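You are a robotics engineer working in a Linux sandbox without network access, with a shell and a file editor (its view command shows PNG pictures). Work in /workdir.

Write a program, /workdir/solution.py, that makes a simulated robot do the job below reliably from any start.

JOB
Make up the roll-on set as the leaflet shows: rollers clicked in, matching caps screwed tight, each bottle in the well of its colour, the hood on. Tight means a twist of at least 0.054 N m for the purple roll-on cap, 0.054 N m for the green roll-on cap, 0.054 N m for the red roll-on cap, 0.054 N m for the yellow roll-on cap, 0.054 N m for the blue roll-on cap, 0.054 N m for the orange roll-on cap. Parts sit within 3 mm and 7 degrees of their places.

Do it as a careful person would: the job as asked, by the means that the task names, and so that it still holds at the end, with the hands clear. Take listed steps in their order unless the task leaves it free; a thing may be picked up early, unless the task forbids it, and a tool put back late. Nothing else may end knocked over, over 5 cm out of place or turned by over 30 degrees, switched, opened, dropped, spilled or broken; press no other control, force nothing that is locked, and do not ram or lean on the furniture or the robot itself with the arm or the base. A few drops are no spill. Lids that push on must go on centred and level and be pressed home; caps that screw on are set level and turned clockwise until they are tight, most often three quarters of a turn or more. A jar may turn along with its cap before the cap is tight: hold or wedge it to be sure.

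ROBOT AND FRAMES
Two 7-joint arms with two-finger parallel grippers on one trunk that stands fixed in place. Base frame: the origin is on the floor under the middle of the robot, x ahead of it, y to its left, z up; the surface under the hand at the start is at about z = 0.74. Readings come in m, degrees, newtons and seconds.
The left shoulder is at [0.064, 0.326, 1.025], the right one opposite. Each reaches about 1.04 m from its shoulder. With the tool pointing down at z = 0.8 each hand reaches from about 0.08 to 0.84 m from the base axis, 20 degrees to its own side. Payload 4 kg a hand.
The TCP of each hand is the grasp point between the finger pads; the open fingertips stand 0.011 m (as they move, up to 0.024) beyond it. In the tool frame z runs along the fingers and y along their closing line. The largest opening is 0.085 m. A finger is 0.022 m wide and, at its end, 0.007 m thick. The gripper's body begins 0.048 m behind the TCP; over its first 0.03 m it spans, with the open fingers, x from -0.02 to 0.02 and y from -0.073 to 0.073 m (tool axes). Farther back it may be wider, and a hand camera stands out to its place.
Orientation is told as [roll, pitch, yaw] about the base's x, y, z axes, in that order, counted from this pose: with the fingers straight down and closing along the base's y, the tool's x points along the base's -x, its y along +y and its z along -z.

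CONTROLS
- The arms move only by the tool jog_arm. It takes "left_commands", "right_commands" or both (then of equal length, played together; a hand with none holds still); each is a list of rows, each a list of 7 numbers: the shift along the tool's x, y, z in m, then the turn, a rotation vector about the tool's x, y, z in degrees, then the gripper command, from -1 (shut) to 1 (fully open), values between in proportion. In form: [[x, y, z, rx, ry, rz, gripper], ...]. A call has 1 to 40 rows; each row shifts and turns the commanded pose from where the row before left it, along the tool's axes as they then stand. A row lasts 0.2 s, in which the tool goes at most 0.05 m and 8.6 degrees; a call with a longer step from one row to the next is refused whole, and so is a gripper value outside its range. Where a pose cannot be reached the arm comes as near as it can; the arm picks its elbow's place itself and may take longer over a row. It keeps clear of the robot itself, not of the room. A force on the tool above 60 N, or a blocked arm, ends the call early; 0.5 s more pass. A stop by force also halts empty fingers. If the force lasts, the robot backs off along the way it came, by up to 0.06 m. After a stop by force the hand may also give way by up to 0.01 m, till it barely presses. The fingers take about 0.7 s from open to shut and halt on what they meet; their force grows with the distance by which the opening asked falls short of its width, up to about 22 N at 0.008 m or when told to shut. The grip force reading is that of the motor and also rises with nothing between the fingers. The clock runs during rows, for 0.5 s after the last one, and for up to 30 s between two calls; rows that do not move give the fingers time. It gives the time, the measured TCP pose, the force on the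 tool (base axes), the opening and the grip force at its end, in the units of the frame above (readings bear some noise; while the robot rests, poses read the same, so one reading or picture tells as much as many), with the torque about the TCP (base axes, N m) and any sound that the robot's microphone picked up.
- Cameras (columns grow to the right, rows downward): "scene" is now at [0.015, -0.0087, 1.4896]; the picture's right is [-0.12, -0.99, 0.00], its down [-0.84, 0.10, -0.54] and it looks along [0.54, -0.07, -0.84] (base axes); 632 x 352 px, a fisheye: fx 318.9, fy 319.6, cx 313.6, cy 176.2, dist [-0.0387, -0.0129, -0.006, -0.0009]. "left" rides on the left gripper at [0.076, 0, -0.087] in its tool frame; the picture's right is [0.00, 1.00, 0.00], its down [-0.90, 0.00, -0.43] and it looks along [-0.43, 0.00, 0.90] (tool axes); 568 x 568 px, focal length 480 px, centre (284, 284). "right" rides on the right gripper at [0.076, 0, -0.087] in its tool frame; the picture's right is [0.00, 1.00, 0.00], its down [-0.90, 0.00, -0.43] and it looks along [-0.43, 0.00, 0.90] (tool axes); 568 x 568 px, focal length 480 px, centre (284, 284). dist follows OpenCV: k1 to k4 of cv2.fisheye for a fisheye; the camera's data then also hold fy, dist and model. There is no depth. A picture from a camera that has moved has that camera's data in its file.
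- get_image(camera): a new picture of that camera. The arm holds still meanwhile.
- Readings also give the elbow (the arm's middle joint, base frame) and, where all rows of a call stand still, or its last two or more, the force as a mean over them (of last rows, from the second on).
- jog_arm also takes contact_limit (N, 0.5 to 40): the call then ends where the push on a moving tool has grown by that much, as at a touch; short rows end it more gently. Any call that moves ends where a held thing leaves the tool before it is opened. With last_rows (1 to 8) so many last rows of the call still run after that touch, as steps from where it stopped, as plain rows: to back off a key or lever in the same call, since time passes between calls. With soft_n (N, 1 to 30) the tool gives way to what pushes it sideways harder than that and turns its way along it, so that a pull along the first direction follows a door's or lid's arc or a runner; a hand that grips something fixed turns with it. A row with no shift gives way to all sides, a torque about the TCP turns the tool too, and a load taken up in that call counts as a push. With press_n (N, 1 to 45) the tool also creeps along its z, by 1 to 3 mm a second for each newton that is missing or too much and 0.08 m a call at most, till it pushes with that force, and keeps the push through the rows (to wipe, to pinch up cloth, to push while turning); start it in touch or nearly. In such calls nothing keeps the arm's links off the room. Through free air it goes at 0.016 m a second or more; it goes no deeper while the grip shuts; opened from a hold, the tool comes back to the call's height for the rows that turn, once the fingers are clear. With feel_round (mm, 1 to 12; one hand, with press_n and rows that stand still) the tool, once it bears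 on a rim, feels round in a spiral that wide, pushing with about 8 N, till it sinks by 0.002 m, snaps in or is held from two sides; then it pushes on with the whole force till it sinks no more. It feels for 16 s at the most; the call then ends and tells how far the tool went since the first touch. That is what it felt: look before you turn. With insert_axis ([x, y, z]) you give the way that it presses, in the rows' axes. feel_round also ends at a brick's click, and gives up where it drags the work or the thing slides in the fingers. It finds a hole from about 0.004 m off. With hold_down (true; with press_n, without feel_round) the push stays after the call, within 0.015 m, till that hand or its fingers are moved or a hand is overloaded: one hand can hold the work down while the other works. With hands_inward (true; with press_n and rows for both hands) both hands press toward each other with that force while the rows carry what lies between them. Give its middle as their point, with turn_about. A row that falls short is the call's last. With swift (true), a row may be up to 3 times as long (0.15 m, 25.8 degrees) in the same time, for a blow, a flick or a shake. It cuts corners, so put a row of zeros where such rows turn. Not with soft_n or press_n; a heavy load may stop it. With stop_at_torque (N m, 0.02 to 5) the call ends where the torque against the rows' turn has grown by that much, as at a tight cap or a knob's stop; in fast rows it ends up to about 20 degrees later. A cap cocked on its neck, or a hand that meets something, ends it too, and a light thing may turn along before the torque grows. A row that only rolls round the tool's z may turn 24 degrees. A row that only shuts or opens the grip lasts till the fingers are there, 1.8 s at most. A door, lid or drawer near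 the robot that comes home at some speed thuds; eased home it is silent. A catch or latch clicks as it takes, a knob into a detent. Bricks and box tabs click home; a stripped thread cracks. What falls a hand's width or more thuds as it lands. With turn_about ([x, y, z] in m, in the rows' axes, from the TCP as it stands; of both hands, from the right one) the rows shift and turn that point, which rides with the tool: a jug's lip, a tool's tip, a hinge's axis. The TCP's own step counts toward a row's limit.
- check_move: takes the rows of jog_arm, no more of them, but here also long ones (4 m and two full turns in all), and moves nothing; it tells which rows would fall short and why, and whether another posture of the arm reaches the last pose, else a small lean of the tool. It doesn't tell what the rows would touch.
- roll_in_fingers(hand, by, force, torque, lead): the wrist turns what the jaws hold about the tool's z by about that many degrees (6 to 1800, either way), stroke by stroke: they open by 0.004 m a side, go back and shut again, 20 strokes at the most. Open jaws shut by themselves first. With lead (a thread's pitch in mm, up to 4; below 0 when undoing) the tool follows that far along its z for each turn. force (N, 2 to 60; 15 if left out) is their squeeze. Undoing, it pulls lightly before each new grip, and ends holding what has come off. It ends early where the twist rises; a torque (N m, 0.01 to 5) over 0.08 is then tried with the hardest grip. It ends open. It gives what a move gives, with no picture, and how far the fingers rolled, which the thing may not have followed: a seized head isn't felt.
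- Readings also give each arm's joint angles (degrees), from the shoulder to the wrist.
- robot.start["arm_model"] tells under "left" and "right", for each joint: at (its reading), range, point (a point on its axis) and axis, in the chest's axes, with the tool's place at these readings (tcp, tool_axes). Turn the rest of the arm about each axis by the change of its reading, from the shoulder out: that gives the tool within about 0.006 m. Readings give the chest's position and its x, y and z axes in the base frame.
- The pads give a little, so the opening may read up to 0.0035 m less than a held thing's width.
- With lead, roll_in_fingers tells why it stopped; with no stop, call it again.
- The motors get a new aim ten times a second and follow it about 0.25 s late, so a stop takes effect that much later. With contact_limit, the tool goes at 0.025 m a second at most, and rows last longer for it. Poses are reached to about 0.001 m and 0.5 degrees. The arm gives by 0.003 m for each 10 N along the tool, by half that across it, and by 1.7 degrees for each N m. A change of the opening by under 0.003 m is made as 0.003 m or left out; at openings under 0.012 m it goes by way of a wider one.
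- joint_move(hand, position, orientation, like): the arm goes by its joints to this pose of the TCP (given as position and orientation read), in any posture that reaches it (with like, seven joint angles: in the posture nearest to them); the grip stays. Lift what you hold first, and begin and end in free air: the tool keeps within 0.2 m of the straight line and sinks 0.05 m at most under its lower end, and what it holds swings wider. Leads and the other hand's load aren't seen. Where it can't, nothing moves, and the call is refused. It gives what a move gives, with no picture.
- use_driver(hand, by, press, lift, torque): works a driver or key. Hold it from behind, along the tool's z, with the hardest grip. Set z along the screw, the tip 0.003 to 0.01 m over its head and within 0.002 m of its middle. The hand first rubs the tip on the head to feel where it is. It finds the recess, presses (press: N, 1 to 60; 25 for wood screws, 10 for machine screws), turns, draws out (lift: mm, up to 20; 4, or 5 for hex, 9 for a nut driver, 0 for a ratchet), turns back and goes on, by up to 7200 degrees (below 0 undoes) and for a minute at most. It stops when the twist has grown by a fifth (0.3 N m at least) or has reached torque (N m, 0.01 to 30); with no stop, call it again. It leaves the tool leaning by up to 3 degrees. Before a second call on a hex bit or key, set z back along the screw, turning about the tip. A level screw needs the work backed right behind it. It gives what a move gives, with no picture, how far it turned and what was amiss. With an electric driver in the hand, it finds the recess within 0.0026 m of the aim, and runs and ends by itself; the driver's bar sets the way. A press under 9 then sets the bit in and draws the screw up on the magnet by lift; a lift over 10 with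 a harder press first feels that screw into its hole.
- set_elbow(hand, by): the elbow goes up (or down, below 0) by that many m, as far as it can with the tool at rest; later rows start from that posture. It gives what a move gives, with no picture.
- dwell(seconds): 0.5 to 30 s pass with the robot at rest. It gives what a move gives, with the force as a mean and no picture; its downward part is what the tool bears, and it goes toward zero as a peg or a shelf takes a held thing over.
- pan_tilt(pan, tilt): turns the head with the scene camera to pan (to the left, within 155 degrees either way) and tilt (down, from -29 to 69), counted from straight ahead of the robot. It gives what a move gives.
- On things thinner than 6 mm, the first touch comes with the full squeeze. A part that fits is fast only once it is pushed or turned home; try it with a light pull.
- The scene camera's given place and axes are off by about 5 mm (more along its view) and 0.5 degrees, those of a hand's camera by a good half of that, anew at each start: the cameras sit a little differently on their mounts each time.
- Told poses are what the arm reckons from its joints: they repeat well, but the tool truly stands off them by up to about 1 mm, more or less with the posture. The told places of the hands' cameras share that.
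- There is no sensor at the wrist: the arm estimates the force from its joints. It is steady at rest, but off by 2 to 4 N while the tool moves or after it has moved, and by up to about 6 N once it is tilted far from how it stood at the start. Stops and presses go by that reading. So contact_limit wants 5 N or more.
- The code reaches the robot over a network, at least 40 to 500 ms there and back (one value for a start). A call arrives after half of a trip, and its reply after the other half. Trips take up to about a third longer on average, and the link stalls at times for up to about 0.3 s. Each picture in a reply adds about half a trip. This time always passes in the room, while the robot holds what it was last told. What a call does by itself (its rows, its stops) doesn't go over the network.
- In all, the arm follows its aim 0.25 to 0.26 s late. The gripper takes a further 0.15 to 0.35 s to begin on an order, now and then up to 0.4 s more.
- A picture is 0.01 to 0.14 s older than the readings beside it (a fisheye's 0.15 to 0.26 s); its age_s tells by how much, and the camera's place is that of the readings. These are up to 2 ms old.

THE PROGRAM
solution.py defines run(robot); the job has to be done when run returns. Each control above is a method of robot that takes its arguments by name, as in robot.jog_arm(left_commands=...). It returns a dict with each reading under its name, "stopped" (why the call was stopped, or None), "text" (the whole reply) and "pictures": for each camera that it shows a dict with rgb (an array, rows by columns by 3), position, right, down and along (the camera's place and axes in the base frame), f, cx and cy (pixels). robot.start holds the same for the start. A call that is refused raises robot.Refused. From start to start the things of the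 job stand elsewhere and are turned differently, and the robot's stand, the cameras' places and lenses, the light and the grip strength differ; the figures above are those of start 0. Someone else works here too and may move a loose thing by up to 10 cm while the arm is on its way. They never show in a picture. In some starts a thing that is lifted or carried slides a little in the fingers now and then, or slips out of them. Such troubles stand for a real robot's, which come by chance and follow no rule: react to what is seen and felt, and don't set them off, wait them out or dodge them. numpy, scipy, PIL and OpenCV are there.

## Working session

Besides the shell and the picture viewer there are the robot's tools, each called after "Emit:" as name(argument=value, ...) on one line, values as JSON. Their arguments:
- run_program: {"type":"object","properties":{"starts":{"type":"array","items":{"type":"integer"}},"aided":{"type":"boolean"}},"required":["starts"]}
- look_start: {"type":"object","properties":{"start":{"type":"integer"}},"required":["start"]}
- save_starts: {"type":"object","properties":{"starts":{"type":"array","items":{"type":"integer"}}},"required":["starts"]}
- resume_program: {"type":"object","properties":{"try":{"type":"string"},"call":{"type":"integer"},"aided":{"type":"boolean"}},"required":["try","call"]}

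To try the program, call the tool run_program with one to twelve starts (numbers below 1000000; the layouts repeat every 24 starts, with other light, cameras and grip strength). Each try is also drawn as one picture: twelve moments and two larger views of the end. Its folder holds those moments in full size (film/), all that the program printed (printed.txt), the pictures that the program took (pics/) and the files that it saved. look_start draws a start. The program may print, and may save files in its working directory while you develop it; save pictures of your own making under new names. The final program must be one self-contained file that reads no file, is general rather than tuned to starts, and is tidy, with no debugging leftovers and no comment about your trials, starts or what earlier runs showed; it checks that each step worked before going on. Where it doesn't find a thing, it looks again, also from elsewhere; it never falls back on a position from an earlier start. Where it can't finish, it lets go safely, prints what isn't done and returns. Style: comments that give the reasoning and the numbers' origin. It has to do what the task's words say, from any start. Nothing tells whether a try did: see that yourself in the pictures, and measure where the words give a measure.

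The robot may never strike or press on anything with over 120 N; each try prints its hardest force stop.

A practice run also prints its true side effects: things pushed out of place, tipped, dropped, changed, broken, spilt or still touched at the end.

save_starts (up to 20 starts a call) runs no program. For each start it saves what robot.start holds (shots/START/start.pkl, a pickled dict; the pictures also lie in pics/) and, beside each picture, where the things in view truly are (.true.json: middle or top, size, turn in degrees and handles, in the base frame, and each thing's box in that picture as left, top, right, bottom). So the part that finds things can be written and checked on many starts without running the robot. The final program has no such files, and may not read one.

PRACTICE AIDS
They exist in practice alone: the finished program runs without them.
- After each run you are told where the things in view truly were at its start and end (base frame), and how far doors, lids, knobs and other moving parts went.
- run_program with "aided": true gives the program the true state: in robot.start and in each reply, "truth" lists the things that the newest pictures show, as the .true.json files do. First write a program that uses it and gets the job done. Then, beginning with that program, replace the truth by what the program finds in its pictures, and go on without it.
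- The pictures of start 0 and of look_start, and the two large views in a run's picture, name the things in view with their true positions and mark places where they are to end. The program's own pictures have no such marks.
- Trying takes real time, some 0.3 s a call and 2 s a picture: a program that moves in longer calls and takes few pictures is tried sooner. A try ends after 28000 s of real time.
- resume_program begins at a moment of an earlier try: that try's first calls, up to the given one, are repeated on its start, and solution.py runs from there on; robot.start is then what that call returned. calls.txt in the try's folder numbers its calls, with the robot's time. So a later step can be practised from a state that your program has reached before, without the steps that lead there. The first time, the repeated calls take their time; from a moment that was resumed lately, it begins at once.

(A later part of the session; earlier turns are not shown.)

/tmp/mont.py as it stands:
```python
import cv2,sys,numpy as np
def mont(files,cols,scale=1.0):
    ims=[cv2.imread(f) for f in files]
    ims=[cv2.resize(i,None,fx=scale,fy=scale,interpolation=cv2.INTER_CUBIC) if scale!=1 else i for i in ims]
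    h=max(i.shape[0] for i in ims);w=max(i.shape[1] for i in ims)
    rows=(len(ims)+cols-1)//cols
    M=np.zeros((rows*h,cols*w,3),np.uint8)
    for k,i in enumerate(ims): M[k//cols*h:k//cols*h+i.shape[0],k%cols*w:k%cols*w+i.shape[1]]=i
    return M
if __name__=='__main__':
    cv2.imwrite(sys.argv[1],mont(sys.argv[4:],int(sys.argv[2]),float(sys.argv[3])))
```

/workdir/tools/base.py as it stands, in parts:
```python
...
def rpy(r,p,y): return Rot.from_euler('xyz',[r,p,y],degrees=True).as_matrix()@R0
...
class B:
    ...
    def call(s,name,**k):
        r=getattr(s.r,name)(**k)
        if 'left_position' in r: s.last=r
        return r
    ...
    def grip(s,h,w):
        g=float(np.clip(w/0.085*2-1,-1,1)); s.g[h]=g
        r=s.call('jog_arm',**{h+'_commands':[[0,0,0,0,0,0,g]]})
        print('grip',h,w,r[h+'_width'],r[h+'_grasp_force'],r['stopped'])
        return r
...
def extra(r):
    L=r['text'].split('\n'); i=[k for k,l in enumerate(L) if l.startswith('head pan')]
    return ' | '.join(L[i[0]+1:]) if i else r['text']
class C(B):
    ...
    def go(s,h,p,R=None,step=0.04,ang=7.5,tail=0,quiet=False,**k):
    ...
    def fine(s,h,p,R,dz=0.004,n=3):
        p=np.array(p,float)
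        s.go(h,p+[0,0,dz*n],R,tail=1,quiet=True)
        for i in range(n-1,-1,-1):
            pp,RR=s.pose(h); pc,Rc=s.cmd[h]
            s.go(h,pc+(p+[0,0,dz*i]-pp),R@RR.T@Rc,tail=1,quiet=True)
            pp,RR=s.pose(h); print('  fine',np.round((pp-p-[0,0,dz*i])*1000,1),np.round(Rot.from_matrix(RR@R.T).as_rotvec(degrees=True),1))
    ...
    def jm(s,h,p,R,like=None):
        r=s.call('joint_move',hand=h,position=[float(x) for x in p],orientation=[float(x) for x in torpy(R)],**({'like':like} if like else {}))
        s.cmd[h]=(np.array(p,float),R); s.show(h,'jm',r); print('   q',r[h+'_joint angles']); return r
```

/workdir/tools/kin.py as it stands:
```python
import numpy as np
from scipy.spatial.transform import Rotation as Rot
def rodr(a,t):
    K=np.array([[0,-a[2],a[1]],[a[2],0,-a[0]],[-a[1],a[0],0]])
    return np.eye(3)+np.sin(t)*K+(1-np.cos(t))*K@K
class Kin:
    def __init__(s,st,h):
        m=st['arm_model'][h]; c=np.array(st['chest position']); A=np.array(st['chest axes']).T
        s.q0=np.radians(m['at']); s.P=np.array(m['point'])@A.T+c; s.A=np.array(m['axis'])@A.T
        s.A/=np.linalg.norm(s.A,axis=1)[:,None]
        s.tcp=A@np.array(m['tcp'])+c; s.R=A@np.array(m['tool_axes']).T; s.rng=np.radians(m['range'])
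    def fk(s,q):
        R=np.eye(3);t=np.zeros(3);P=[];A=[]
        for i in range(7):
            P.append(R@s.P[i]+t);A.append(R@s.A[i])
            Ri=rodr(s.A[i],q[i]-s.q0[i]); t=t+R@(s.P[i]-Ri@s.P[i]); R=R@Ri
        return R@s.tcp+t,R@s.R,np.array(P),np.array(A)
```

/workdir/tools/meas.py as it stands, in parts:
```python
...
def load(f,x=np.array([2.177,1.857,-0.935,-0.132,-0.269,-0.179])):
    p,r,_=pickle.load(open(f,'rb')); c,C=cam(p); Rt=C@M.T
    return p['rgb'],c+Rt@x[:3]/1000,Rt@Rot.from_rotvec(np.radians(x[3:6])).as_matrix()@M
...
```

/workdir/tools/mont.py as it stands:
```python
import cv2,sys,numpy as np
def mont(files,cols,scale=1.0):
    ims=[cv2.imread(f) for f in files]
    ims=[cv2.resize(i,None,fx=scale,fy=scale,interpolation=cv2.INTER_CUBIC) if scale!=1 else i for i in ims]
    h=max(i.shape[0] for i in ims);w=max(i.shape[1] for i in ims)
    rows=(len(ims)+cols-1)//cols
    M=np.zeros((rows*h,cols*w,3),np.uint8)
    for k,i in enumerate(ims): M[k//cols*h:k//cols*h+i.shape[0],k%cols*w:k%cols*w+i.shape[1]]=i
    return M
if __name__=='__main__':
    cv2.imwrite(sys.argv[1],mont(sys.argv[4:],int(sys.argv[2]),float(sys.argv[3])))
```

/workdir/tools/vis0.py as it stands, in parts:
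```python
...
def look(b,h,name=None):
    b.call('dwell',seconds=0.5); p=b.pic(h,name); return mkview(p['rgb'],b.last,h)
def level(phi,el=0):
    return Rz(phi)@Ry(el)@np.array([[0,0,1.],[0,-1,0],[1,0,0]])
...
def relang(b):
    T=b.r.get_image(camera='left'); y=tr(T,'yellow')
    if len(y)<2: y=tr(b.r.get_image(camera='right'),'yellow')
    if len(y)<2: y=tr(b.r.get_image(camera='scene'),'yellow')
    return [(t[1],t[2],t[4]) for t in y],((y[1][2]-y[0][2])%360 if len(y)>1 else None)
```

Emit:
resume_program(try="007_start0", call=139, aided=true)

```text
start 0: the program ran to its end; ended at 409 s after 16 calls; force stops 0; side effects: none; picture: runs/010_start0/film.png
truly, at the start (base frame, m): dark wooden plinth middle [0.635, 0.033, 0.747], turned -80.0 degrees; bamboo well block middle [0.381, -0.014, 0.755], turned 92.0 degrees; purple lavender roll-on bottle middle [0.491, 0.045, 0.771], turned -160.0 degrees; green tea tree roll-on bottle middle [0.746, 0.183, 0.771], turned 131.0 degrees; red rosehip roll-on bottle middle [0.657, 0.281, 0.771], turned -136.0 degrees; yellow chamomile roll-on bottle middle [0.559, -0.008, 0.771], turned -81.0 degrees; blue juniper roll-on bottle middle [0.515, 0.149, 0.771], turned 110.0 degrees; orange neroli roll-on bottle middle [0.714, 0.243, 0.771], turned 38.0 degrees; clear display hood middle [0.748, 0.01, 0.794], turned -94.0 degrees; white roller insert middle [0.764, -0.155, 0.747], turned 47.0 degrees; white roller insert middle [0.674, -0.119, 0.746], turned -174.0 degrees; white roller insert middle [0.609, -0.114, 0.746], turned 29.0 degrees; white roller insert middle [0.39, -0.17, 0.746], turned 80.0 degrees; white roller insert middle [0.784, -0.239, 0.746], turned 87.0 degrees;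 white roller insert middle [0.493, 0.091, 0.747], turned -102.0 degrees; purple roll-on cap middle [0.457, -0.225, 0.75], turned 156.0 degrees
truly, at the end (base frame, m): dark wooden plinth middle [0.636, 0.041, 0.747], turned -82.0 degrees; bamboo well block middle [0.636, 0.042, 0.762], turned -82.0 degrees; purple lavender roll-on bottle middle [0.491, 0.045, 0.771], turned -160.0 degrees; green tea tree roll-on bottle middle [0.746, 0.183, 0.771], turned 131.0 degrees; red rosehip roll-on bottle middle [0.657, 0.281, 0.771], turned -136.0 degrees; yellow chamomile roll-on bottle middle [0.639, 0.024, 0.788], turned -118.0 degrees; blue juniper roll-on bottle middle [0.515, 0.149, 0.771], turned 110.0 degrees; orange neroli roll-on bottle middle [0.714, 0.243, 0.771], turned 38.0 degrees; clear display hood middle [0.748, 0.01, 0.794], turned -94.0 degrees; white roller insert middle [0.609, -0.114, 0.746], turned 29.0 degrees; white roller insert middle [0.493, 0.091, 0.747], turned -102.0 degrees; purple roll-on cap middle [0.457, -0.225, 0.75], turned 156.0 degrees; green roll-on cap middle [0.627, 0.221, 0.75], turned -141.0 degrees; red roll-on cap middle [0.497, 0.312, 0.75], turned -44.0 degrees; yellow roll-on cap middle [0.639, 0.024, 0.824], turned -154.0 degrees; blue roll-on cap middle [0.365, -0.278, 0.75], turned -46.0 degrees
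start [0.6402, 0.0164, 0.8457] [0.0, -0.1, -80.1] F [0.7, 0.1, 0.4] M [-0.02, 0.23, 0.08] t 248.2  ([([0.64, 0.018, 0.788], -140.0, {}), ([0.64, 0.018, 0.827], -154.0, {})], 346.0)
grip right 0.028 0.0281 0.0 None
  fine [-0.1 -0.5 -0.2] [0.  0.  0.2]
  fine [ 0.1 -0.2  0.6] [ 0.   0.  -0.3]
  fine [ 0.5  0.7 -0.3] [-0.  -0.1  0.2]
roll [0.6408, 0.0211, 0.8455] [0.4, 0.1, 60.2] F [0.7, -1.6, 2.5] M [0.2, 0.03, 0.26] t 278.9 fingers rolled: 360.0 | strokes: 3 ([([0.641, 0.019, 0.788], -53.0, {}), ([0.641, 0.019, 0.826], -152.0, {})], 261.0)
None ['stopped', 'text', 't', 'chest position', 'chest axes', 'head pan, tilt', 'fingers rolled', 'strokes', 'truth', 'pictures']
roll [0.6401, 0.022, 0.8437] [0.4, 0.1, 60.2] F [0.2, -1.2, 1.8] M [0.1, -0.27, 0.08] t 310.9 fingers rolled: 360.0 | strokes: 3 ([([0.64, 0.02, 0.788], 26.0, {}), ([0.64, 0.02, 0.826], -153.0, {})], 181.0)
None ['stopped', 'text', 't', 'chest position', 'chest axes', 'head pan, tilt', 'fingers rolled', 'strokes', 'truth', 'pictures']
roll [0.6402, 0.0218, 0.8426] [0.7, 0.1, 60.4] F [-0.2, -0.9, 0.7] M [0.23, 0.0, 0.02] t 343.5 fingers rolled: 360.0 | strokes: 3 ([([0.64, 0.021, 0.788], 99.0, {}), ([0.64, 0.021, 0.825], -153.0, {})], 108.0)
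None ['stopped', 'text', 't', 'chest position', 'chest axes', 'head pan, tilt', 'fingers rolled', 'strokes', 'truth', 'pictures']
roll [0.6394, 0.0227, 0.8422] [0.6, -0.2, 60.4] F [-0.1, -2.1, 0.9] M [0.2, -0.07, 0.05] t 376.4 fingers rolled: 360.0 | strokes: 3 ([([0.639, 0.023, 0.788], 160.0, {}), ([0.639, 0.023, 0.825], -154.0, {})], 46.0)
None ['stopped', 'text', 't', 'chest position', 'chest axes', 'head pan, tilt', 'fingers rolled', 'strokes', 'truth', 'pictures']
roll [0.6389, 0.0239, 0.842] [0.4, -0.4, 60.3] F [0.4, -0.1, 0.9] M [0.05, -0.04, 0.01] t 408.9 fingers rolled: 360.0 | strokes: 3 ([([0.639, 0.024, 0.788], -118.0, {}), ([0.639, 0.024, 0.824], -154.0, {})], 324.0)
None ['stopped', 'text', 't', 'chest position', 'chest axes', 'head pan, tilt', 'fingers rolled', 'strokes', 'truth', 'pictures']
```

```bash
cd /workdir; python3 -c "
import pickle,numpy as np,sys
sys.path.insert(0,'tools')
from kin import *
np.set_printoptions(precision=4,suppress=True,linewidth=170)
for s in (0,5):
  st=pickle.load(open(f'shots/{s}/start.pkl','rb'))
  print(st['chest position'],st['chest axes'])
  for h in ('left','right'):
    k=Kin(st,h); t,R,P,A=k.fk(np.zeros(7))
    print(h,t);print(R);print(np.c_[P,A])
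print(list(st.keys()))
"; cat runs/006_start0/printed.txt | tail -30
```

```text
[0.0002, 0.0, 1.0247] [[1.0, 0.0004, 0.0], [-0.0004, 1.0, 0.0], [0.0, 0.0, 1.0]]
left [0.0601 0.3288 2.0693]
[[-1.      0.0005  0.0001]
 [-0.0005 -1.      0.0001]
 [ 0.0001  0.0001  1.    ]]
[[ 0.0601  0.33    0.8963  0.      0.     -1.    ]
 [ 0.0601  0.3354  1.0247 -0.0004  1.      0.    ]
 [ 0.06    0.3418  1.235   0.     -0.      1.    ]
 [ 0.06    0.3354  1.4454 -0.0004  1.     -0.    ]
 [ 0.0599  0.3291  1.6538  0.0001  0.0001  1.    ]
 [ 0.0599  0.3289  1.7598 -0.0005  1.     -0.0001]
 [ 0.06    0.3287  1.9273  0.0001  0.0001  1.    ]]
right [ 0.0604 -0.3285  2.0693]
[[-1.      0.0003 -0.    ]
 [-0.0003 -1.      0.    ]
 [-0.      0.      1.    ]]
[[ 0.0603 -0.33    0.8963  0.      0.      1.    ]
 [ 0.0604 -0.3353  1.0247 -0.0005  1.      0.    ]
 [ 0.0603 -0.3417  1.235   0.     -0.     -1.    ]
 [ 0.0603 -0.3354  1.4454 -0.0004  1.     -0.    ]
 [ 0.0603 -0.329   1.6539 -0.0001 -0.     -1.    ]
 [ 0.0603 -0.3288  1.7598 -0.0004  1.      0.    ]
 [ 0.0603 -0.3286  1.9273  0.     -0.     -1.    ]]
[0.0001, -0.0001, 1.0248] [[1.0, 0.0004, 0.0], [-0.0004, 1.0, 0.0], [0.0, 0.0, 1.0]]
left [0.0598 0.3287 2.0694]
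[[-1.      0.0005  0.    ]
 [-0.0005 -1.      0.0001]
 [ 0.      0.0001  1.    ]]
[[ 0.06    0.3299  0.8964  0.      0.     -1.    ]
 [ 0.06    0.3353  1.0248 -0.0005  1.      0.    ]
 [ 0.0599  0.3417  1.2352 -0.0001  0.      1.    ]
 [ 0.0599  0.3354  1.4456 -0.0004  1.     -0.    ]
 [ 0.0599  0.3289  1.6541 -0.0001  0.0001  1.    ]
 [ 0.0599  0.3288  1.7599 -0.0004  1.     -0.0001]
 [ 0.0598  0.3286  1.9273  0.      0.0001  1.    ]]
right [ 0.0604 -0.3288  2.0694]
[[-1.      0.0004  0.0002]
 [-0.0004 -1.     -0.0001]
 [ 0.0002 -0.0001  1.    ]]
[[ 0.0602 -0.3301  0.8964  0.      0.      1.    ]
 [ 0.0602 -0.3355  1.0248 -0.0004  1.      0.    ]
 [ 0.0603 -0.3418  1.2352 -0.      0.     -1.    ]
 [ 0.0603 -0.3354  1.4455 -0.0004  1.      0.    ]
 [ 0.0603 -0.329   1.6539 -0.      0.     -1.    ]
 [ 0.0603 -0.3289  1.7599 -0.0004  1.      0.0001]
 [ 0.0603 -0.3287  1.9273 -0.0002  0.0001 -1.    ]]
['stopped', 'text', 't', 'left_position', 'left_orientation', 'left_wrist_force', 'left_moment', 'left_width', 'left_grasp_force', 'left_joint angles', 'left_elbow', 'right_position', 'right_orientation', 'right_wrist_force', 'right_moment', 'right_width', 'right_grasp_force', 'right_joint angles', 'right_elbow', 'chest position', 'chest axes', 'head pan, tilt', 'pictures', 'arm_model']
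go err [-0.4 -0.2  1.1] [ 0.2 -0.1 -0.1] right [0.3796, -0.1602, 0.8811] [-0.2, 0.1, 81.6] F [0.4, -2.0, 0.8] M [0.36, 0.04, 0.02] w 0.0347 0.0 t 89.6 
go err [-0.4  0.6  0.8] [ 0.  -0.2 -0. ] right [0.3796, -0.1594, 0.8808] [0.1, 0.2, -150.0] F [1.0, -1.2, 0.2] M [0.27, 0.08, 0.07] w 0.0347 0.1 t 94.0 
go err [0.  0.  0.7] [ 0.5 -0.1  0.2] right [0.36, -0.16, 0.8207] [0.5, -0.1, -1.8] F [0.0, -2.3, 1.2] M [0.24, -0.09, -0.02] w 0.0347 0.0 t 98.8 
[ 0.34232825 -0.15791883  3.10007692] 0.2283746302127838
grip right 0.024 0.0238 0.1 None
  fine [ 0.8 -0.1  0. ] [ 0.   0.  -0.1]
  fine [-0.6  0.2 -0.2] [-0.1  0.1 -0. ]
  fine [0.3 0.2 0. ] [ 0.   0.1 -0. ]
grip right 0 0.0125 21.8 None
off [-0.01128276  0.          0.01938034]
go err [-0.9  1.   0.4] [ 0.3  0.2 -0.2] right [0.3305, -0.1573, 0.7963] [0.0, 0.1, -2.4] F [-0.4, -1.1, 0.1] M [0.07, -0.11, 0.03] w 0.0125 21.9 t 113.2 
go err [-0.8 -0.2  0.4] [ 0.3  0.3 -0.3] right [0.4492, -0.1502, 0.9504] [0.0, 0.2, -2.5] F [-1.5, -0.1, 1.3] M [0.04, -0.15, 0.08] w 0.0125 21.5 t 116.8 
solution.py:155: UserWarning: Gimbal lock detected. Setting third angle to zero since it is not possible to uniquely determine all angles.
  b.jm(h,w-R@off+[0,0,0.08],R)
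jm right [0.6212, 0.0077, 0.91] [32.8, 89.8, -122.1] F [4.1, -2.7, 2.0] M [-0.25, 0.07, 0.36] w 0.0125 22.3 t 128.1 
   q [25.1, 63.3, -14.6, 121.9, -6.6, -95.8, 12.5]
go err [-26.6   8.3  26.8] [-0.1  0.3 28.8] left [0.5234, 0.2583, 1.0068] [-0.3, 0.0, -61.2] F [-1.5, 0.4, -0.3] M [0.07, -0.2, -0.11] w 0.085 0.1 t 130.8 
go err [-0.1 -0.7  1. ] [-0.1 -0.2 -0.1] left [0.6199, 0.1493, 0.881] [-0.3, 50.1, 94.7] F [-1.8, -0.1, -1.0] M [0.06, 0.05, 0.13] w 0.085 0.1 t 136.1 
  fine [-0.1 -0.   0. ] [ 0.3  0.  -0. ]
  fine [ 0.9 -0.  -0.1] [-0.1  0.1  0. ]
  fine [-0.5 -0.2  0.1] [-0.1  0.   0. ]
go err [0.8 0.6 2.8] [ 0.1 -0.1  0.1] right [0.6216, 0.0081, 0.8314] [164.3, 89.7, 9.3] F [1.8, -4.0, 4.9] M [-0.29, -0.04, 0.57] w 0.0125 21.9 t 147.7 
still right [0.6226, 0.0081, 0.8301] [179.3, 88.5, 24.3] F [0.7, -4.3, 14.9] M [-0.27, -0.23, 0.5] w 0.0125 21.5 t 154.0 
still right [0.6246, 0.0097, 0.8283] [179.9, 86.8, 24.8] F [-1.8, -6.6, 30.1] M [-0.1, -0.6, 0.54] w 0.0125 22.1 t 160.1 heard: snap
```

View /workdir/runs/007_start0/film.png

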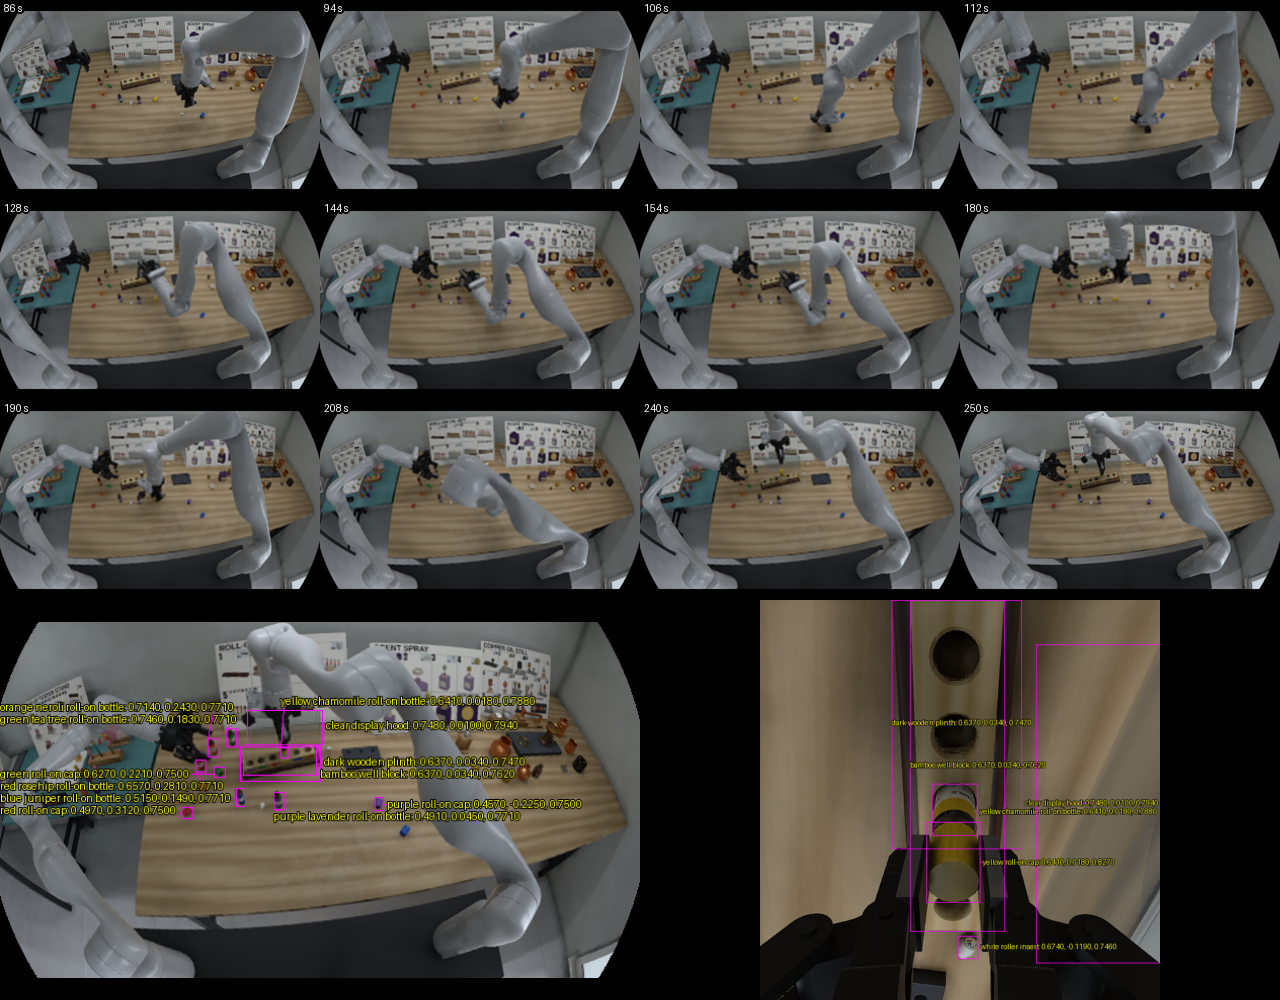

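```bash
cd /workdir; cat > tools/ik.py <<'E'
UPPER,FORE,HAND=0.4208,0.3143,0.3095
SIGN={'left':np.array([-1,1,1,1,1,1,1.]),'right':np.array([1,1,-1,1,-1,1,-1.])}
SH={'left':np.array([0.06,0.33,1.0247]),'right':np.array([0.06,-0.33,1.0247])}
LIM=np.array([175,126,175,145,175,117,175.])
def wrap(a): return (a+180)%360-180
def postures(h,p,R,psi=np.arange(-80,81,10.)):
    S=SH[h]; W=p-HAND*R[:,2]; d=np.linalg.norm(W-S)
    if d>UPPER+FORE-0.001 or d<0.25: return np.zeros((0,7)),np.zeros((0,3))
    u=(W-S)/d; up=np.array([0,0,1.])-u*u[2]; up/=np.linalg.norm(up); side=np.cross(u,up)
    a=(UPPER**2-FORE**2+d*d)/(2*d); r=math.sqrt(UPPER**2-a*a); ps=np.radians(psi)[:,None]
    E=S+a*u+r*(np.cos(ps)*up+np.sin(ps)*side); e=(E-S)/UPPER; f=(W-E)/FORE
    y=np.cross(e,f); y/=np.linalg.norm(y,axis=1)[:,None]
    a1=np.arctan2(e[:,1],e[:,0]); q2=np.arccos(e[:,2]); y2=np.c_[-np.sin(a1),np.cos(a1),0*a1]
    a3=np.arctan2((np.cross(y2,y)*e).sum(1),(y2*y).sum(1)); q4=np.arccos((e*f).sum(1))
    M=np.stack([np.cross(y,f),y,f],1)@(R*[-1,-1,1])
    a5=np.arctan2(M[:,1,2],M[:,0,2]); q6=np.arccos(np.clip(M[:,2,2],-1,1)); a7=np.arctan2(M[:,2,1],-M[:,2,0])
    Q=np.degrees(np.r_[np.c_[a1,q2,a3,q4,a5,q6,a7],np.c_[a1,q2,a3,q4,a5+np.pi,-q6,a7+np.pi]])
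    Q=wrap(Q*SIGN[h]); ok=(abs(Q)<LIM).all(1)
    return Q[ok],np.r_[E,E][ok]
def best(h,p,R):
    Q,E=postures(h,np.array(p,float),R)
    if not len(Q): return None
    c=(Q[:,2]/60)**2+(Q[:,4]/90)**2+(np.maximum(0,15-(LIM-abs(Q)))**2).sum(1)/25
    return [float(x) for x in Q[c.argmin()]]
E
python3 - <<'E'
import sys
exec(open('/workdir/tools/base.py').read()+open('/workdir/tools/vis0.py').read()+open('/workdir/tools/ik.py').read())
np.set_printoptions(precision=1,suppress=True,linewidth=170)
print(postures('right',np.array([0.6252,0.0106,0.9246]),level(25))[0])
print(postures('right',np.array([0.6402,0.0173,0.9297]),rpy(0,0,-80))[0])
for x in (0.6,0.66,0.73):
  for y in (-0.25,-0.15,-0.05,0.05,0.12):
    for ph in (-8,10):
      print(x,y,ph,[None if (q:=best(h,[x,y,0.793],level(ph,8))) is None else np.round(q).astype(int).tolist() for h in ('left','right')])
E
```

```text
[[  82.    93.8   71.8  122.2  161.3   67.9  104.3]
 [  79.3   87.1   64.9  122.2  160.3   71.1  114.1]
 [  75.8   80.8   57.6  122.2  160.    74.4  123.6]
 [  71.4   74.9   49.8  122.2  160.2   77.8  133. ]
 [  66.1   69.8   41.2  122.2  160.9   81.   142.3]
 [  59.8   65.5   31.9  122.2  162.2   84.1  151.6]
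 [  52.6   62.2   21.8  122.2  163.9   86.9  160.9]
 [  44.7   60.1   11.1  122.2  166.1   89.4  170.2]
 [  28.1   60.1  -11.1  122.2  171.5   93.2 -170.8]
 [  20.1   62.2  -21.8  122.2  174.6   94.4 -161.1]
 [  -3.    80.8  -57.6  122.2 -172.4   93.6 -122.3]
 [  -6.5   87.1  -64.9  122.2 -169.4   92.1 -112.7]
 [  -9.2   93.8  -71.8  122.2 -166.8   90.1 -103.2]
 [  82.    93.8   71.8  122.2  -18.7  -67.9  -75.7]
 [  79.3   87.1   64.9  122.2  -19.7  -71.1  -65.9]
 [  75.8   80.8   57.6  122.2  -20.   -74.4  -56.4]
 [  71.4   74.9   49.8  122.2  -19.8  -77.8  -47. ]
 [  66.1   69.8   41.2  122.2  -19.1  -81.   -37.7]
 [  59.8   65.5   31.9  122.2  -17.8  -84.1  -28.4]
 [  52.6   62.2   21.8  122.2  -16.1  -86.9  -19.1]
 [  44.7   60.1   11.1  122.2  -13.9  -89.4   -9.8]
 [  36.4   59.4    0.   122.2  -11.4  -91.5   -0.3]
 [  28.1   60.1  -11.1  122.2   -8.5  -93.2    9.2]
 [  20.1   62.2  -21.8  122.2   -5.4  -94.4   18.9]
 [  12.9   65.5  -31.9  122.2   -2.2  -95.    28.6]
 [   6.7   69.8  -41.2  122.2    1.2  -95.1   38.3]
 [   1.3   74.9  -49.8  122.2    4.5  -94.6   48. ]
 [  -3.    80.8  -57.6  122.2    7.6  -93.6   57.7]
 [  -6.5   87.1  -64.9  122.2   10.6  -92.1   67.3]
 [  -9.2   93.8  -71.8  122.2   13.2  -90.1   76.8]]
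[[  44.6   70.6   84.4   30.7  -75.1  103.8   87. ]
 [  44.1   68.4   74.5   30.7  -65.8  100.9   86. ]
 [  43.3   66.3   64.4   30.7  -56.5   98.3   84.5]
 [  42.    64.3   54.1   30.7  -47.2   95.9   82.6]
 [  40.3   62.6   43.6   30.7  -37.9   93.8   80.4]
 [  38.3   61.2   32.9   30.7  -28.5   92.2   77.8]
 [  36.    60.2   22.1   30.7  -19.    91.    75. ]
 [  33.5   59.5   11.1   30.7   -9.5   90.2   72.1]
 [  30.9   59.3   -0.    30.7    0.    90.    69.1]
 [  28.3   59.5  -11.1   30.7    9.5   90.2   66.1]
 [  25.8   60.2  -22.1   30.7   19.    91.    63.1]
 [  23.5   61.2  -32.9   30.7   28.5   92.2   60.4]
 [  21.5   62.6  -43.6   30.7   37.9   93.8   57.8]
 [  19.8   64.3  -54.1   30.7   47.2   95.9   55.6]
 [  18.5   66.3  -64.4   30.7   56.5   98.3   53.7]
 [  17.7   68.4  -74.5   30.7   65.8  100.9   52.2]
 [  17.2   70.6  -84.4   30.7   75.1  103.8   51.2]
 [  44.6   70.6   84.4   30.7  104.9 -103.8  -93. ]
 [  44.1   68.4   74.5   30.7  114.2 -100.9  -94. ]
 [  43.3   66.3   64.4   30.7  123.5  -98.3  -95.5]
 [  42.    64.3   54.1   30.7  132.8  -95.9  -97.4]
 [  40.3   62.6   43.6   30.7  142.1  -93.8  -99.6]
 [  38.3   61.2   32.9   30.7  151.5  -92.2 -102.2]
 [  36.    60.2   22.1   30.7  161.   -91.  -105. ]
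 [  33.5   59.5   11.1   30.7  170.5  -90.2 -107.9]
 [  28.3   59.5  -11.1   30.7 -170.5  -90.2 -113.9]
 [  25.8   60.2  -22.1   30.7 -161.   -91.  -116.9]
 [  23.5   61.2  -32.9   30.7 -151.5  -92.2 -119.6]
 [  21.5   62.6  -43.6   30.7 -142.1  -93.8 -122.2]
 [  19.8   64.3  -54.1   30.7 -132.8  -95.9 -124.4]
 [  18.5   66.3  -64.4   30.7 -123.5  -98.3 -126.3]
 [  17.7   68.4  -74.5   30.7 -114.2 -100.9 -127.8]
 [  17.2   70.6  -84.4   30.7 -104.9 -103.8 -128.8]]
0.6 -0.25 -8 [[57, 81, -19, 67, -53, -77, 37], [35, 78, 8, 130, -39, -98, -24]]
0.6 -0.25 10 [[77, 93, 29, 35, 60, 67, -122], [-28, 92, -37, 134, 26, -102, 53]]
0.6 -0.15 -8 [[56, 75, -10, 89, -52, -79, 19], [36, 75, -9, 121, -47, -99, -5]]
0.6 -0.15 10 [[56, 81, -19, 68, -67, -88, 36], [43, 79, 17, 129, -26, -100, -27]]
0.6 -0.05 -8 [[48, 73, -9, 105, -43, -87, 8], [47, 73, -9, 108, -58, -90, 4]]
0.6 -0.05 10 [[49, 76, -19, 89, -62, -92, 22], [36, 74, -9, 120, -30, -99, 1]]
0.6 0.05 -8 [[38, 74, -9, 119, -33, -98, 0], [48, 76, -19, 91, -60, -92, 21]]
0.6 0.05 10 [[47, 73, -9, 106, -61, -89, 5], [47, 73, -9, 107, -40, -88, 7]]
0.6 0.12 -8 [[35, 76, 0, 126, -28, -102, -10], [54, 79, -19, 77, -64, -89, 30]]
0.6 0.12 10 [[41, 74, -9, 116, -54, -94, -2], [53, 74, -10, 96, -46, -81, 14]]
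0.66 -0.25 -8 [[53, 84, -19, 59, -51, -71, 41], [15, 75, -9, 121, -27, -100, 1]]
0.66 -0.25 10 [[69, 98, 29, 19, 59, 67, -113], [5, 75, 0, 125, 5, -102, 2]]
0.66 -0.15 -8 [[50, 76, -10, 82, -48, -73, 23], [30, 73, -9, 113, -41, -92, 3]]
0.66 -0.15 10 [[52, 83, -19, 60, -64, -83, 41], [23, 74, 0, 121, -13, -97, -3]]
0.66 -0.05 -8 [[42, 74, -10, 98, -38, -81, 12], [41, 73, -10, 101, -52, -85, 11]]
0.66 -0.05 10 [[44, 78, -19, 82, -58, -87, 27], [37, 73, 0, 112, -27, -86, -2]]
0.66 0.05 -8 [[31, 73, -9, 111, -27, -90, 6], [43, 77, -19, 84, -55, -87, 26]]
0.66 0.05 10 [[42, 74, -10, 99, -55, -85, 12], [41, 74, -10, 100, -35, -81, 12]]
0.66 0.12 -8 [[29, 74, 0, 118, -21, -93, -4], [49, 81, -19, 70, -60, -83, 35]]
0.66 0.12 10 [[34, 73, -9, 108, -48, -89, 5], [47, 75, -10, 89, -42, -75, 18]]
0.73 -0.25 -8 [[49, 88, -19, 46, -50, -62, 48], [19, 73, 0, 110, -26, -84, -1]]
0.73 -0.25 10 [None, [4, 73, 0, 113, 6, -88, 1]]
0.73 -0.15 -8 [[45, 79, -10, 71, -44, -65, 28], [24, 73, -10, 102, -36, -84, 10]]
0.73 -0.15 10 [[49, 87, -19, 47, -62, -75, 49], [19, 73, 0, 110, -9, -84, 0]]
0.73 -0.05 -8 [[37, 75, -10, 88, -33, -73, 17], [35, 75, -10, 90, -48, -78, 18]]
0.73 -0.05 10 [[40, 80, -19, 72, -54, -80, 34], [32, 73, 0, 102, -22, -77, 2]]
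0.73 0.05 -8 [[33, 73, 0, 101, -25, -76, 3], [39, 80, -19, 74, -51, -79, 33]]
0.73 0.05 10 [[36, 75, -10, 89, -50, -78, 19], [35, 75, -10, 90, -30, -73, 16]]
0.73 0.12 -8 [[25, 73, 0, 107, -17, -82, 0], [45, 84, -19, 59, -57, -76, 42]]
0.73 0.12 10 [[29, 74, -10, 98, -43, -82, 13], [42, 77, -10, 79, -38, -67, 23]]
```

```bash
cd /workdir; cat > tools/p8.py <<'E'
def run(robot):
    b=C(robot); h='right'
    def st(tag,r):
        print(tag,r[h+'_position'],r[h+'_orientation'],'F',r[h+'_wrist_force'],'M',r[h+'_moment'],'ML',r['left_moment'],'t',r['t'],extra(r),relang(b))
    b.grip(h,0.028)
    R=level(18,8); w=np.array([0.6405,0.0175,0.794])
    b.go('left',[0.55,0.22,0.95])
    p=w-0.07*R[:,2]+[0,0,0.03]
    b.jm('left',p,R,like=best('left',p,R)); b.grip('left',0.03)
    b.go('left',w-0.05*R[:,2]); look(b,'left','h0')
    b.go('left',w-0.012*R[:,2],step=0.01); look(b,'left','h1'); b.grip('left',0); look(b,'left','h2')
    b.fine(h,[0.6405,0.0175,0.846],rpy(0,0,-120))
    for k in range(5):
        r=b.call('roll_in_fingers',hand=h,by=360,force=15,torque=0.07,lead=2.6); st('roll',r)
        print(r['stopped'],[k for k in r if not k.startswith(('left','right'))]); look(b,'left','r%d'%k)
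E
cat tools/base.py tools/vis0.py tools/ik.py tools/p8.py > solution.py
```

```text
(no output)
```

Emit:
resume_program(try="007_start0", call=139, aided=true)

```text
start 0: the program ran to its end; ended at 391 s after 37 calls; force stops 0; side effects: ro yellow is still touched; picture: runs/011_start0/film.png
truly, at the start (base frame, m): dark wooden plinth middle [0.635, 0.033, 0.747], turned -80.0 degrees; bamboo well block middle [0.381, -0.014, 0.755], turned 92.0 degrees; purple lavender roll-on bottle middle [0.491, 0.045, 0.771], turned -160.0 degrees; green tea tree roll-on bottle middle [0.746, 0.183, 0.771], turned 131.0 degrees; red rosehip roll-on bottle middle [0.657, 0.281, 0.771], turned -136.0 degrees; yellow chamomile roll-on bottle middle [0.559, -0.008, 0.771], turned -81.0 degrees; blue juniper roll-on bottle middle [0.515, 0.149, 0.771], turned 110.0 degrees; orange neroli roll-on bottle middle [0.714, 0.243, 0.771], turned 38.0 degrees; clear display hood middle [0.748, 0.01, 0.794], turned -94.0 degrees; white roller insert middle [0.764, -0.155, 0.747], turned 47.0 degrees; white roller insert middle [0.674, -0.119, 0.746], turned -174.0 degrees; white roller insert middle [0.609, -0.114, 0.746], turned 29.0 degrees; white roller insert middle [0.39, -0.17, 0.746], turned 80.0 degrees; white roller insert middle [0.784, -0.239, 0.746], turned 87.0 degrees; white roller insert middle [0.493, 0.091, 0.747], turned -102.0 degrees; purple roll-on cap middle [0.457, -0.225, 0.75], turned 156.0 degrees
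truly, at the end (base frame, m): dark wooden plinth middle [0.637, 0.034, 0.747], turned -81.0 degrees; bamboo well block middle [0.638, 0.035, 0.762], turned -81.0 degrees; purple lavender roll-on bottle middle [0.491, 0.045, 0.771], turned -160.0 degrees; green tea tree roll-on bottle middle [0.746, 0.183, 0.771], turned 131.0 degrees; red rosehip roll-on bottle middle [0.657, 0.281, 0.771], turned -136.0 degrees; yellow chamomile roll-on bottle middle [0.64, 0.018, 0.788], turned -140.0 degrees; blue juniper roll-on bottle middle [0.515, 0.149, 0.771], turned 110.0 degrees; orange neroli roll-on bottle middle [0.714, 0.243, 0.771], turned 38.0 degrees; clear display hood middle [0.748, 0.01, 0.794], turned -94.0 degrees; white roller insert middle [0.609, -0.114, 0.746], turned 29.0 degrees; purple roll-on cap middle [0.457, -0.225, 0.75], turned 156.0 degrees; yellow roll-on cap middle [0.64, 0.018, 0.822], turned -150.0 degrees; blue roll-on cap middle [0.365, -0.278, 0.75], turned -46.0 degrees; roller holder middle [0.625, -0.215, 0.747], turned -90.0 degrees; leaflet middle [0.895, 0.002, 0.873], turned -91.0 degrees; ring rest middle [0.545, -0.395, 0.748], turned -90.0 degrees
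2.0, 82.0, -164.0] F [-3.3, -0.9, -0.5] M [0.05, -0.11, 0.08] w 0.0304 0.0 t 266.5 
grip left 0 0.0199 22.3 None
  fine [ 0.  -0.6  0.3] [0.  0.  0.1]
  fine [ 0.3  0.7 -0.6] [0.  0.  0.1]
  fine [ 0.4 -0.3  0.3] [ 0.   0.  -0.4]
roll [0.6406, 0.0185, 0.8438] [0.1, -0.2, -120.6] F [0.2, -1.2, 1.4] M [0.19, 0.04, 0.09] ML [0.06, 0.07, 0.13] t 309.1 fingers rolled: 360.0 | strokes: 3 ([([0.64, 0.018, 0.788], -140.0, {}), ([0.64, 0.018, 0.825], -154.0, {})], 346.0)
None ['stopped', 'text', 't', 'chest position', 'chest axes', 'head pan, tilt', 'fingers rolled', 'strokes', 'truth', 'pictures']
roll [0.6404, 0.0176, 0.8418] [0.2, -0.1, 128.8] F [0.4, -1.5, 0.6] M [0.16, 0.01, 0.1] ML [-0.07, 0.12, 0.06] t 346.0 fingers rolled: 312.0 | strokes: 4 | stopped: the twist at the wrist rose to the torque asked for ([([0.64, 0.018, 0.788], -140.0, {}), ([0.64, 0.018, 0.822], -146.0, {})], 354.0)
the twist at the wrist rose to the torque asked for ['stopped', 'text', 't', 'chest position', 'chest axes', 'head pan, tilt', 'fingers rolled', 'strokes', 'truth', 'pictures']
roll [0.6404, 0.0176, 0.8418] [0.1, -0.1, 124.9] F [0.1, -2.7, 0.9] M [0.59, -0.05, 0.02] ML [-0.17, 0.15, -0.03] t 359.7 fingers rolled: 2.0 | strokes: 2 | stopped: the twist at the wrist rose to the torque asked for ([([0.64, 0.018, 0.788], -140.0, {}), ([0.64, 0.018, 0.822], -151.0, {})], 349.0)
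the twist at the wrist rose to the torque asked for ['stopped', 'text', 't', 'chest position', 'chest axes', 'head pan, tilt', 'fingers rolled', 'strokes', 'truth', 'pictures']
roll [0.6401, 0.0173, 0.842] [0.0, -0.3, 122.1] F [-0.1, -1.5, 1.9] M [0.27, -0.03, 0.02] ML [-0.11, 0.08, 0.0] t 373.8 fingers rolled: 2.0 | strokes: 2 | stopped: the twist at the wrist rose to the torque asked for ([([0.64, 0.018, 0.788], -140.0, {}), ([0.64, 0.018, 0.822], -151.0, {})], 349.0)
the twist at the wrist rose to the torque asked for ['stopped', 'text', 't', 'chest position', 'chest axes', 'head pan, tilt', 'fingers rolled', 'strokes', 'truth', 'pictures']
roll [0.6401, 0.0173, 0.842] [-0.1, -0.3, 119.5] F [1.3, -0.2, 3.1] M [0.05, 0.09, 0.07] ML [-0.17, 0.04, 0.04] t 388.1 fingers rolled: 1.0 | strokes: 2 | stopped: the twist at the wrist rose to the torque asked for ([([0.64, 0.018, 0.788], -140.0, {}), ([0.64, 0.018, 0.822], -150.0, {})], 350.0)
the twist at the wrist rose to the torque asked for ['stopped', 'text', 't', 'chest position', 'chest axes', 'head pan, tilt', 'fingers rolled', 'strokes', 'truth', 'pictures']
```

```bash
cd /workdir; tail -5 runs/011_start0/calls.txt; cat > tools/p9.py <<'E'
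def run(robot):
    b=C(robot); h='right'
    def st(tag,r):
        print(tag,r[h+'_position'],r[h+'_orientation'],'F',r[h+'_wrist_force'],'M',r[h+'_moment'],'ML',r['left_moment'],'t',r['t'],extra(r),relang(b))
    for tq,f in ((0.05,15),(0.06,22),(0.08,22),(0.08,22),(0.1,22),(0.13,22),(0.16,22),(0.2,22),(0.3,22)):
        r=b.call('roll_in_fingers',hand=h,by=60,force=f,torque=tq,lead=2.6); st('roll %s'%tq,r)
E
cat tools/base.py tools/vis0.py tools/ik.py tools/p9.py > solution.py; python3 tools/mont.py /tmp/m.png 3 0.7 runs/011_start0/h0.png runs/011_start0/h1.png runs/011_start0/h2.png runs/011_start0/r0.png runs/011_start0/r1.png runs/011_start0/r4.png
```

```text
172 376.1 s get_image
173 388.1 s roll_in_fingers
174 388.4 s get_image
175 389.9 s dwell
176 390.2 s get_image
```

View /tmp/m.png

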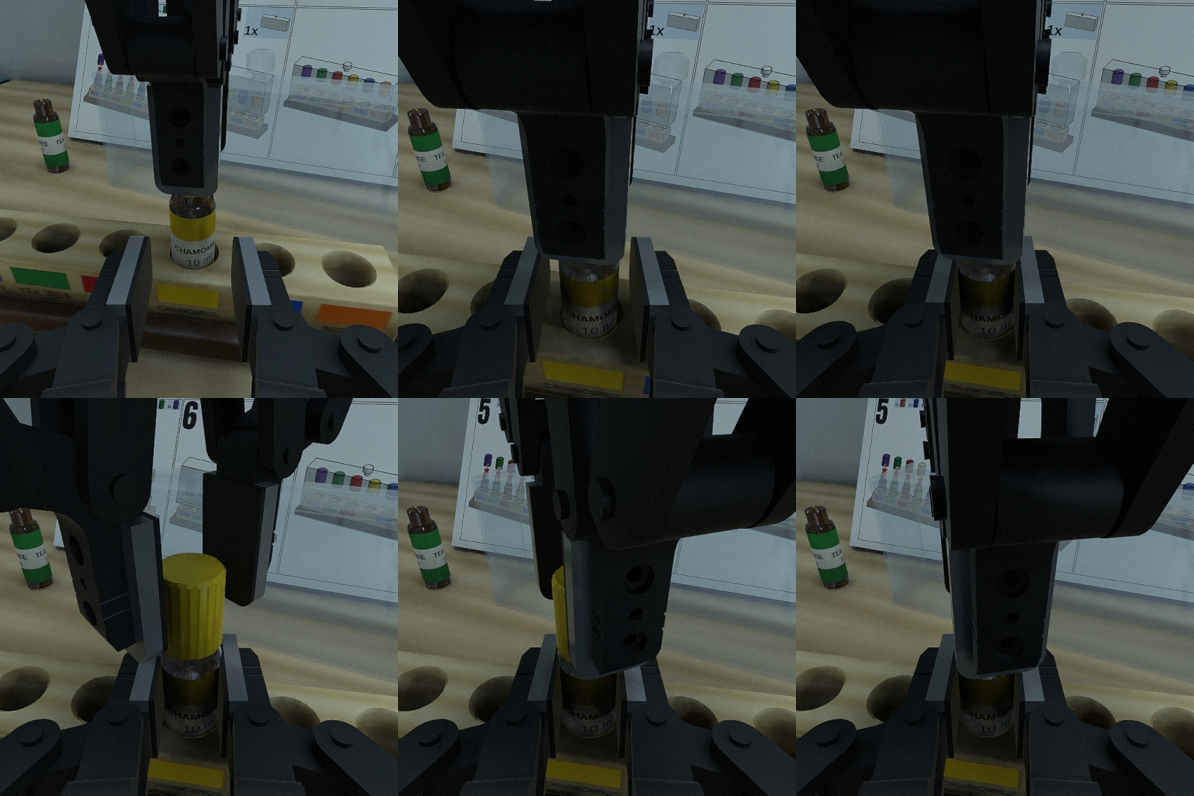

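Emit:
resume_program(try="011_start0", call=175, aided=true)

```text
start 0: the program ran to its end; ended at 504 s after 18 calls; force stops 0; side effects: ro yellow is still touched; picture: runs/012_start0/film.png
truly, at the start (base frame, m): dark wooden plinth middle [0.635, 0.033, 0.747], turned -80.0 degrees; bamboo well block middle [0.381, -0.014, 0.755], turned 92.0 degrees; purple lavender roll-on bottle middle [0.491, 0.045, 0.771], turned -160.0 degrees; green tea tree roll-on bottle middle [0.746, 0.183, 0.771], turned 131.0 degrees; red rosehip roll-on bottle middle [0.657, 0.281, 0.771], turned -136.0 degrees; yellow chamomile roll-on bottle middle [0.559, -0.008, 0.771], turned -81.0 degrees; blue juniper roll-on bottle middle [0.515, 0.149, 0.771], turned 110.0 degrees; orange neroli roll-on bottle middle [0.714, 0.243, 0.771], turned 38.0 degrees; clear display hood middle [0.748, 0.01, 0.794], turned -94.0 degrees; white roller insert middle [0.764, -0.155, 0.747], turned 47.0 degrees; white roller insert middle [0.674, -0.119, 0.746], turned -174.0 degrees; white roller insert middle [0.609, -0.114, 0.746], turned 29.0 degrees; white roller insert middle [0.39, -0.17, 0.746], turned 80.0 degrees; white roller insert middle [0.784, -0.239, 0.746], turned 87.0 degrees; white roller insert middle [0.493, 0.091, 0.747], turned -102.0 degrees; purple roll-on cap middle [0.457, -0.225, 0.75], turned 156.0 degrees
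truly, at the end (base frame, m): dark wooden plinth middle [0.637, 0.034, 0.747], turned -81.0 degrees; bamboo well block middle [0.637, 0.035, 0.762], turned -81.0 degrees; purple lavender roll-on bottle middle [0.491, 0.045, 0.771], turned -160.0 degrees; green tea tree roll-on bottle middle [0.746, 0.183, 0.771], turned 131.0 degrees; red rosehip roll-on bottle middle [0.657, 0.281, 0.771], turned -136.0 degrees; yellow chamomile roll-on bottle middle [0.64, 0.018, 0.788], turned -151.0 degrees; blue juniper roll-on bottle middle [0.515, 0.149, 0.771], turned 110.0 degrees; orange neroli roll-on bottle middle [0.714, 0.243, 0.771], turned 38.0 degrees; clear display hood middle [0.748, 0.01, 0.794], turned -94.0 degrees; purple roll-on cap middle [0.457, -0.225, 0.75], turned 156.0 degrees; yellow roll-on cap middle [0.64, 0.018, 0.822], turned -165.0 degrees; blue roll-on cap middle [0.365, -0.278, 0.75], turned -46.0 degrees; roller holder middle [0.625, -0.215, 0.747], turned -90.0 degrees; leaflet middle [0.895, 0.002, 0.873], turned -91.0 degrees
he twist at the wrist rose to the torque asked for ([([0.64, 0.018, 0.788], -140.0, {}), ([0.64, 0.018, 0.822], -150.0, {})], 350.0)
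roll 0.06 [0.6401, 0.0171, 0.842] [-0.1, -0.5, 118.3] F [2.1, -0.4, 0.4] M [-0.04, 0.28, 0.11] ML [-0.22, 0.11, -0.04] t 413.4 fingers rolled: 1.0 | strokes: 2 | stopped: the twist at the wrist rose to the torque asked for ([([0.64, 0.018, 0.788], -140.0, {}), ([0.64, 0.018, 0.822], -150.0, {})], 350.0)
roll 0.08 [0.6401, 0.0166, 0.8419] [-0.2, -0.5, 113.5] F [-0.4, -1.7, 1.7] M [0.28, 0.02, 0.13] ML [-0.2, 0.14, 0.02] t 425.5 fingers rolled: 2.0 | strokes: 2 | stopped: the twist at the wrist rose to the torque asked for ([([0.64, 0.018, 0.788], -140.0, {}), ([0.64, 0.018, 0.822], -151.0, {})], 349.0)
roll 0.08 [0.6401, 0.0165, 0.8418] [-0.2, -0.6, 110.1] F [0.7, -0.6, 1.1] M [0.18, -0.01, 0.09] ML [-0.21, 0.21, 0.06] t 437.5 fingers rolled: 2.0 | strokes: 2 | stopped: the twist at the wrist rose to the torque asked for ([([0.64, 0.018, 0.788], -140.0, {}), ([0.64, 0.018, 0.822], -151.0, {})], 349.0)
roll 0.1 [0.6399, 0.0169, 0.8418] [-0.2, -0.7, 101.6] F [2.1, -2.4, 1.3] M [0.47, 0.26, 0.1] ML [-0.13, 0.02, 0.1] t 449.9 fingers rolled: 2.0 | strokes: 2 | stopped: the twist at the wrist rose to the torque asked for ([([0.64, 0.018, 0.788], -140.0, {}), ([0.64, 0.018, 0.822], -153.0, {})], 347.0)
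roll 0.13 [0.6397, 0.0167, 0.8418] [0.0, -0.8, 95.1] F [1.2, -0.9, 1.0] M [0.22, 0.17, -0.08] ML [-0.03, 0.02, 0.13] t 462.6 fingers rolled: 2.0 | strokes: 2 | stopped: the twist at the wrist rose to the torque asked for ([([0.64, 0.017, 0.788], -148.0, {}), ([0.64, 0.017, 0.822], -160.0, {})], 348.0)
roll 0.16 [0.6399, 0.0168, 0.8419] [0.0, -1.0, 87.8] F [-0.9, -1.3, -1.3] M [0.15, -0.03, 0.14] ML [-0.1, 0.05, 0.07] t 475.1 fingers rolled: 2.0 | strokes: 2 | stopped: the twist at the wrist rose to the torque asked for ([([0.64, 0.018, 0.788], -151.0, {}), ([0.64, 0.018, 0.822], -164.0, {})], 347.0)
roll 0.2 [0.6398, 0.0166, 0.8418] [0.5, -1.0, 58.6] F [-0.9, -1.5, -1.0] M [0.39, -0.08, 0.11] ML [-0.03, 0.18, 0.24] t 489.1 fingers rolled: 28.0 | strokes: 2 | stopped: the twist at the wrist rose to the torque asked for ([([0.64, 0.018, 0.788], -151.0, {}), ([0.64, 0.018, 0.822], -163.0, {})], 348.0)
roll 0.3 [0.6399, 0.0165, 0.8416] [0.6, -1.1, 53.5] F [0.5, -1.3, 1.9] M [0.29, -0.02, 0.09] ML [-0.04, 0.09, 0.08] t 503.6 fingers rolled: 60.0 | strokes: 1 ([([0.64, 0.018, 0.788], -151.0, {}), ([0.64, 0.018, 0.822], -165.0, {})], 346.0)
```

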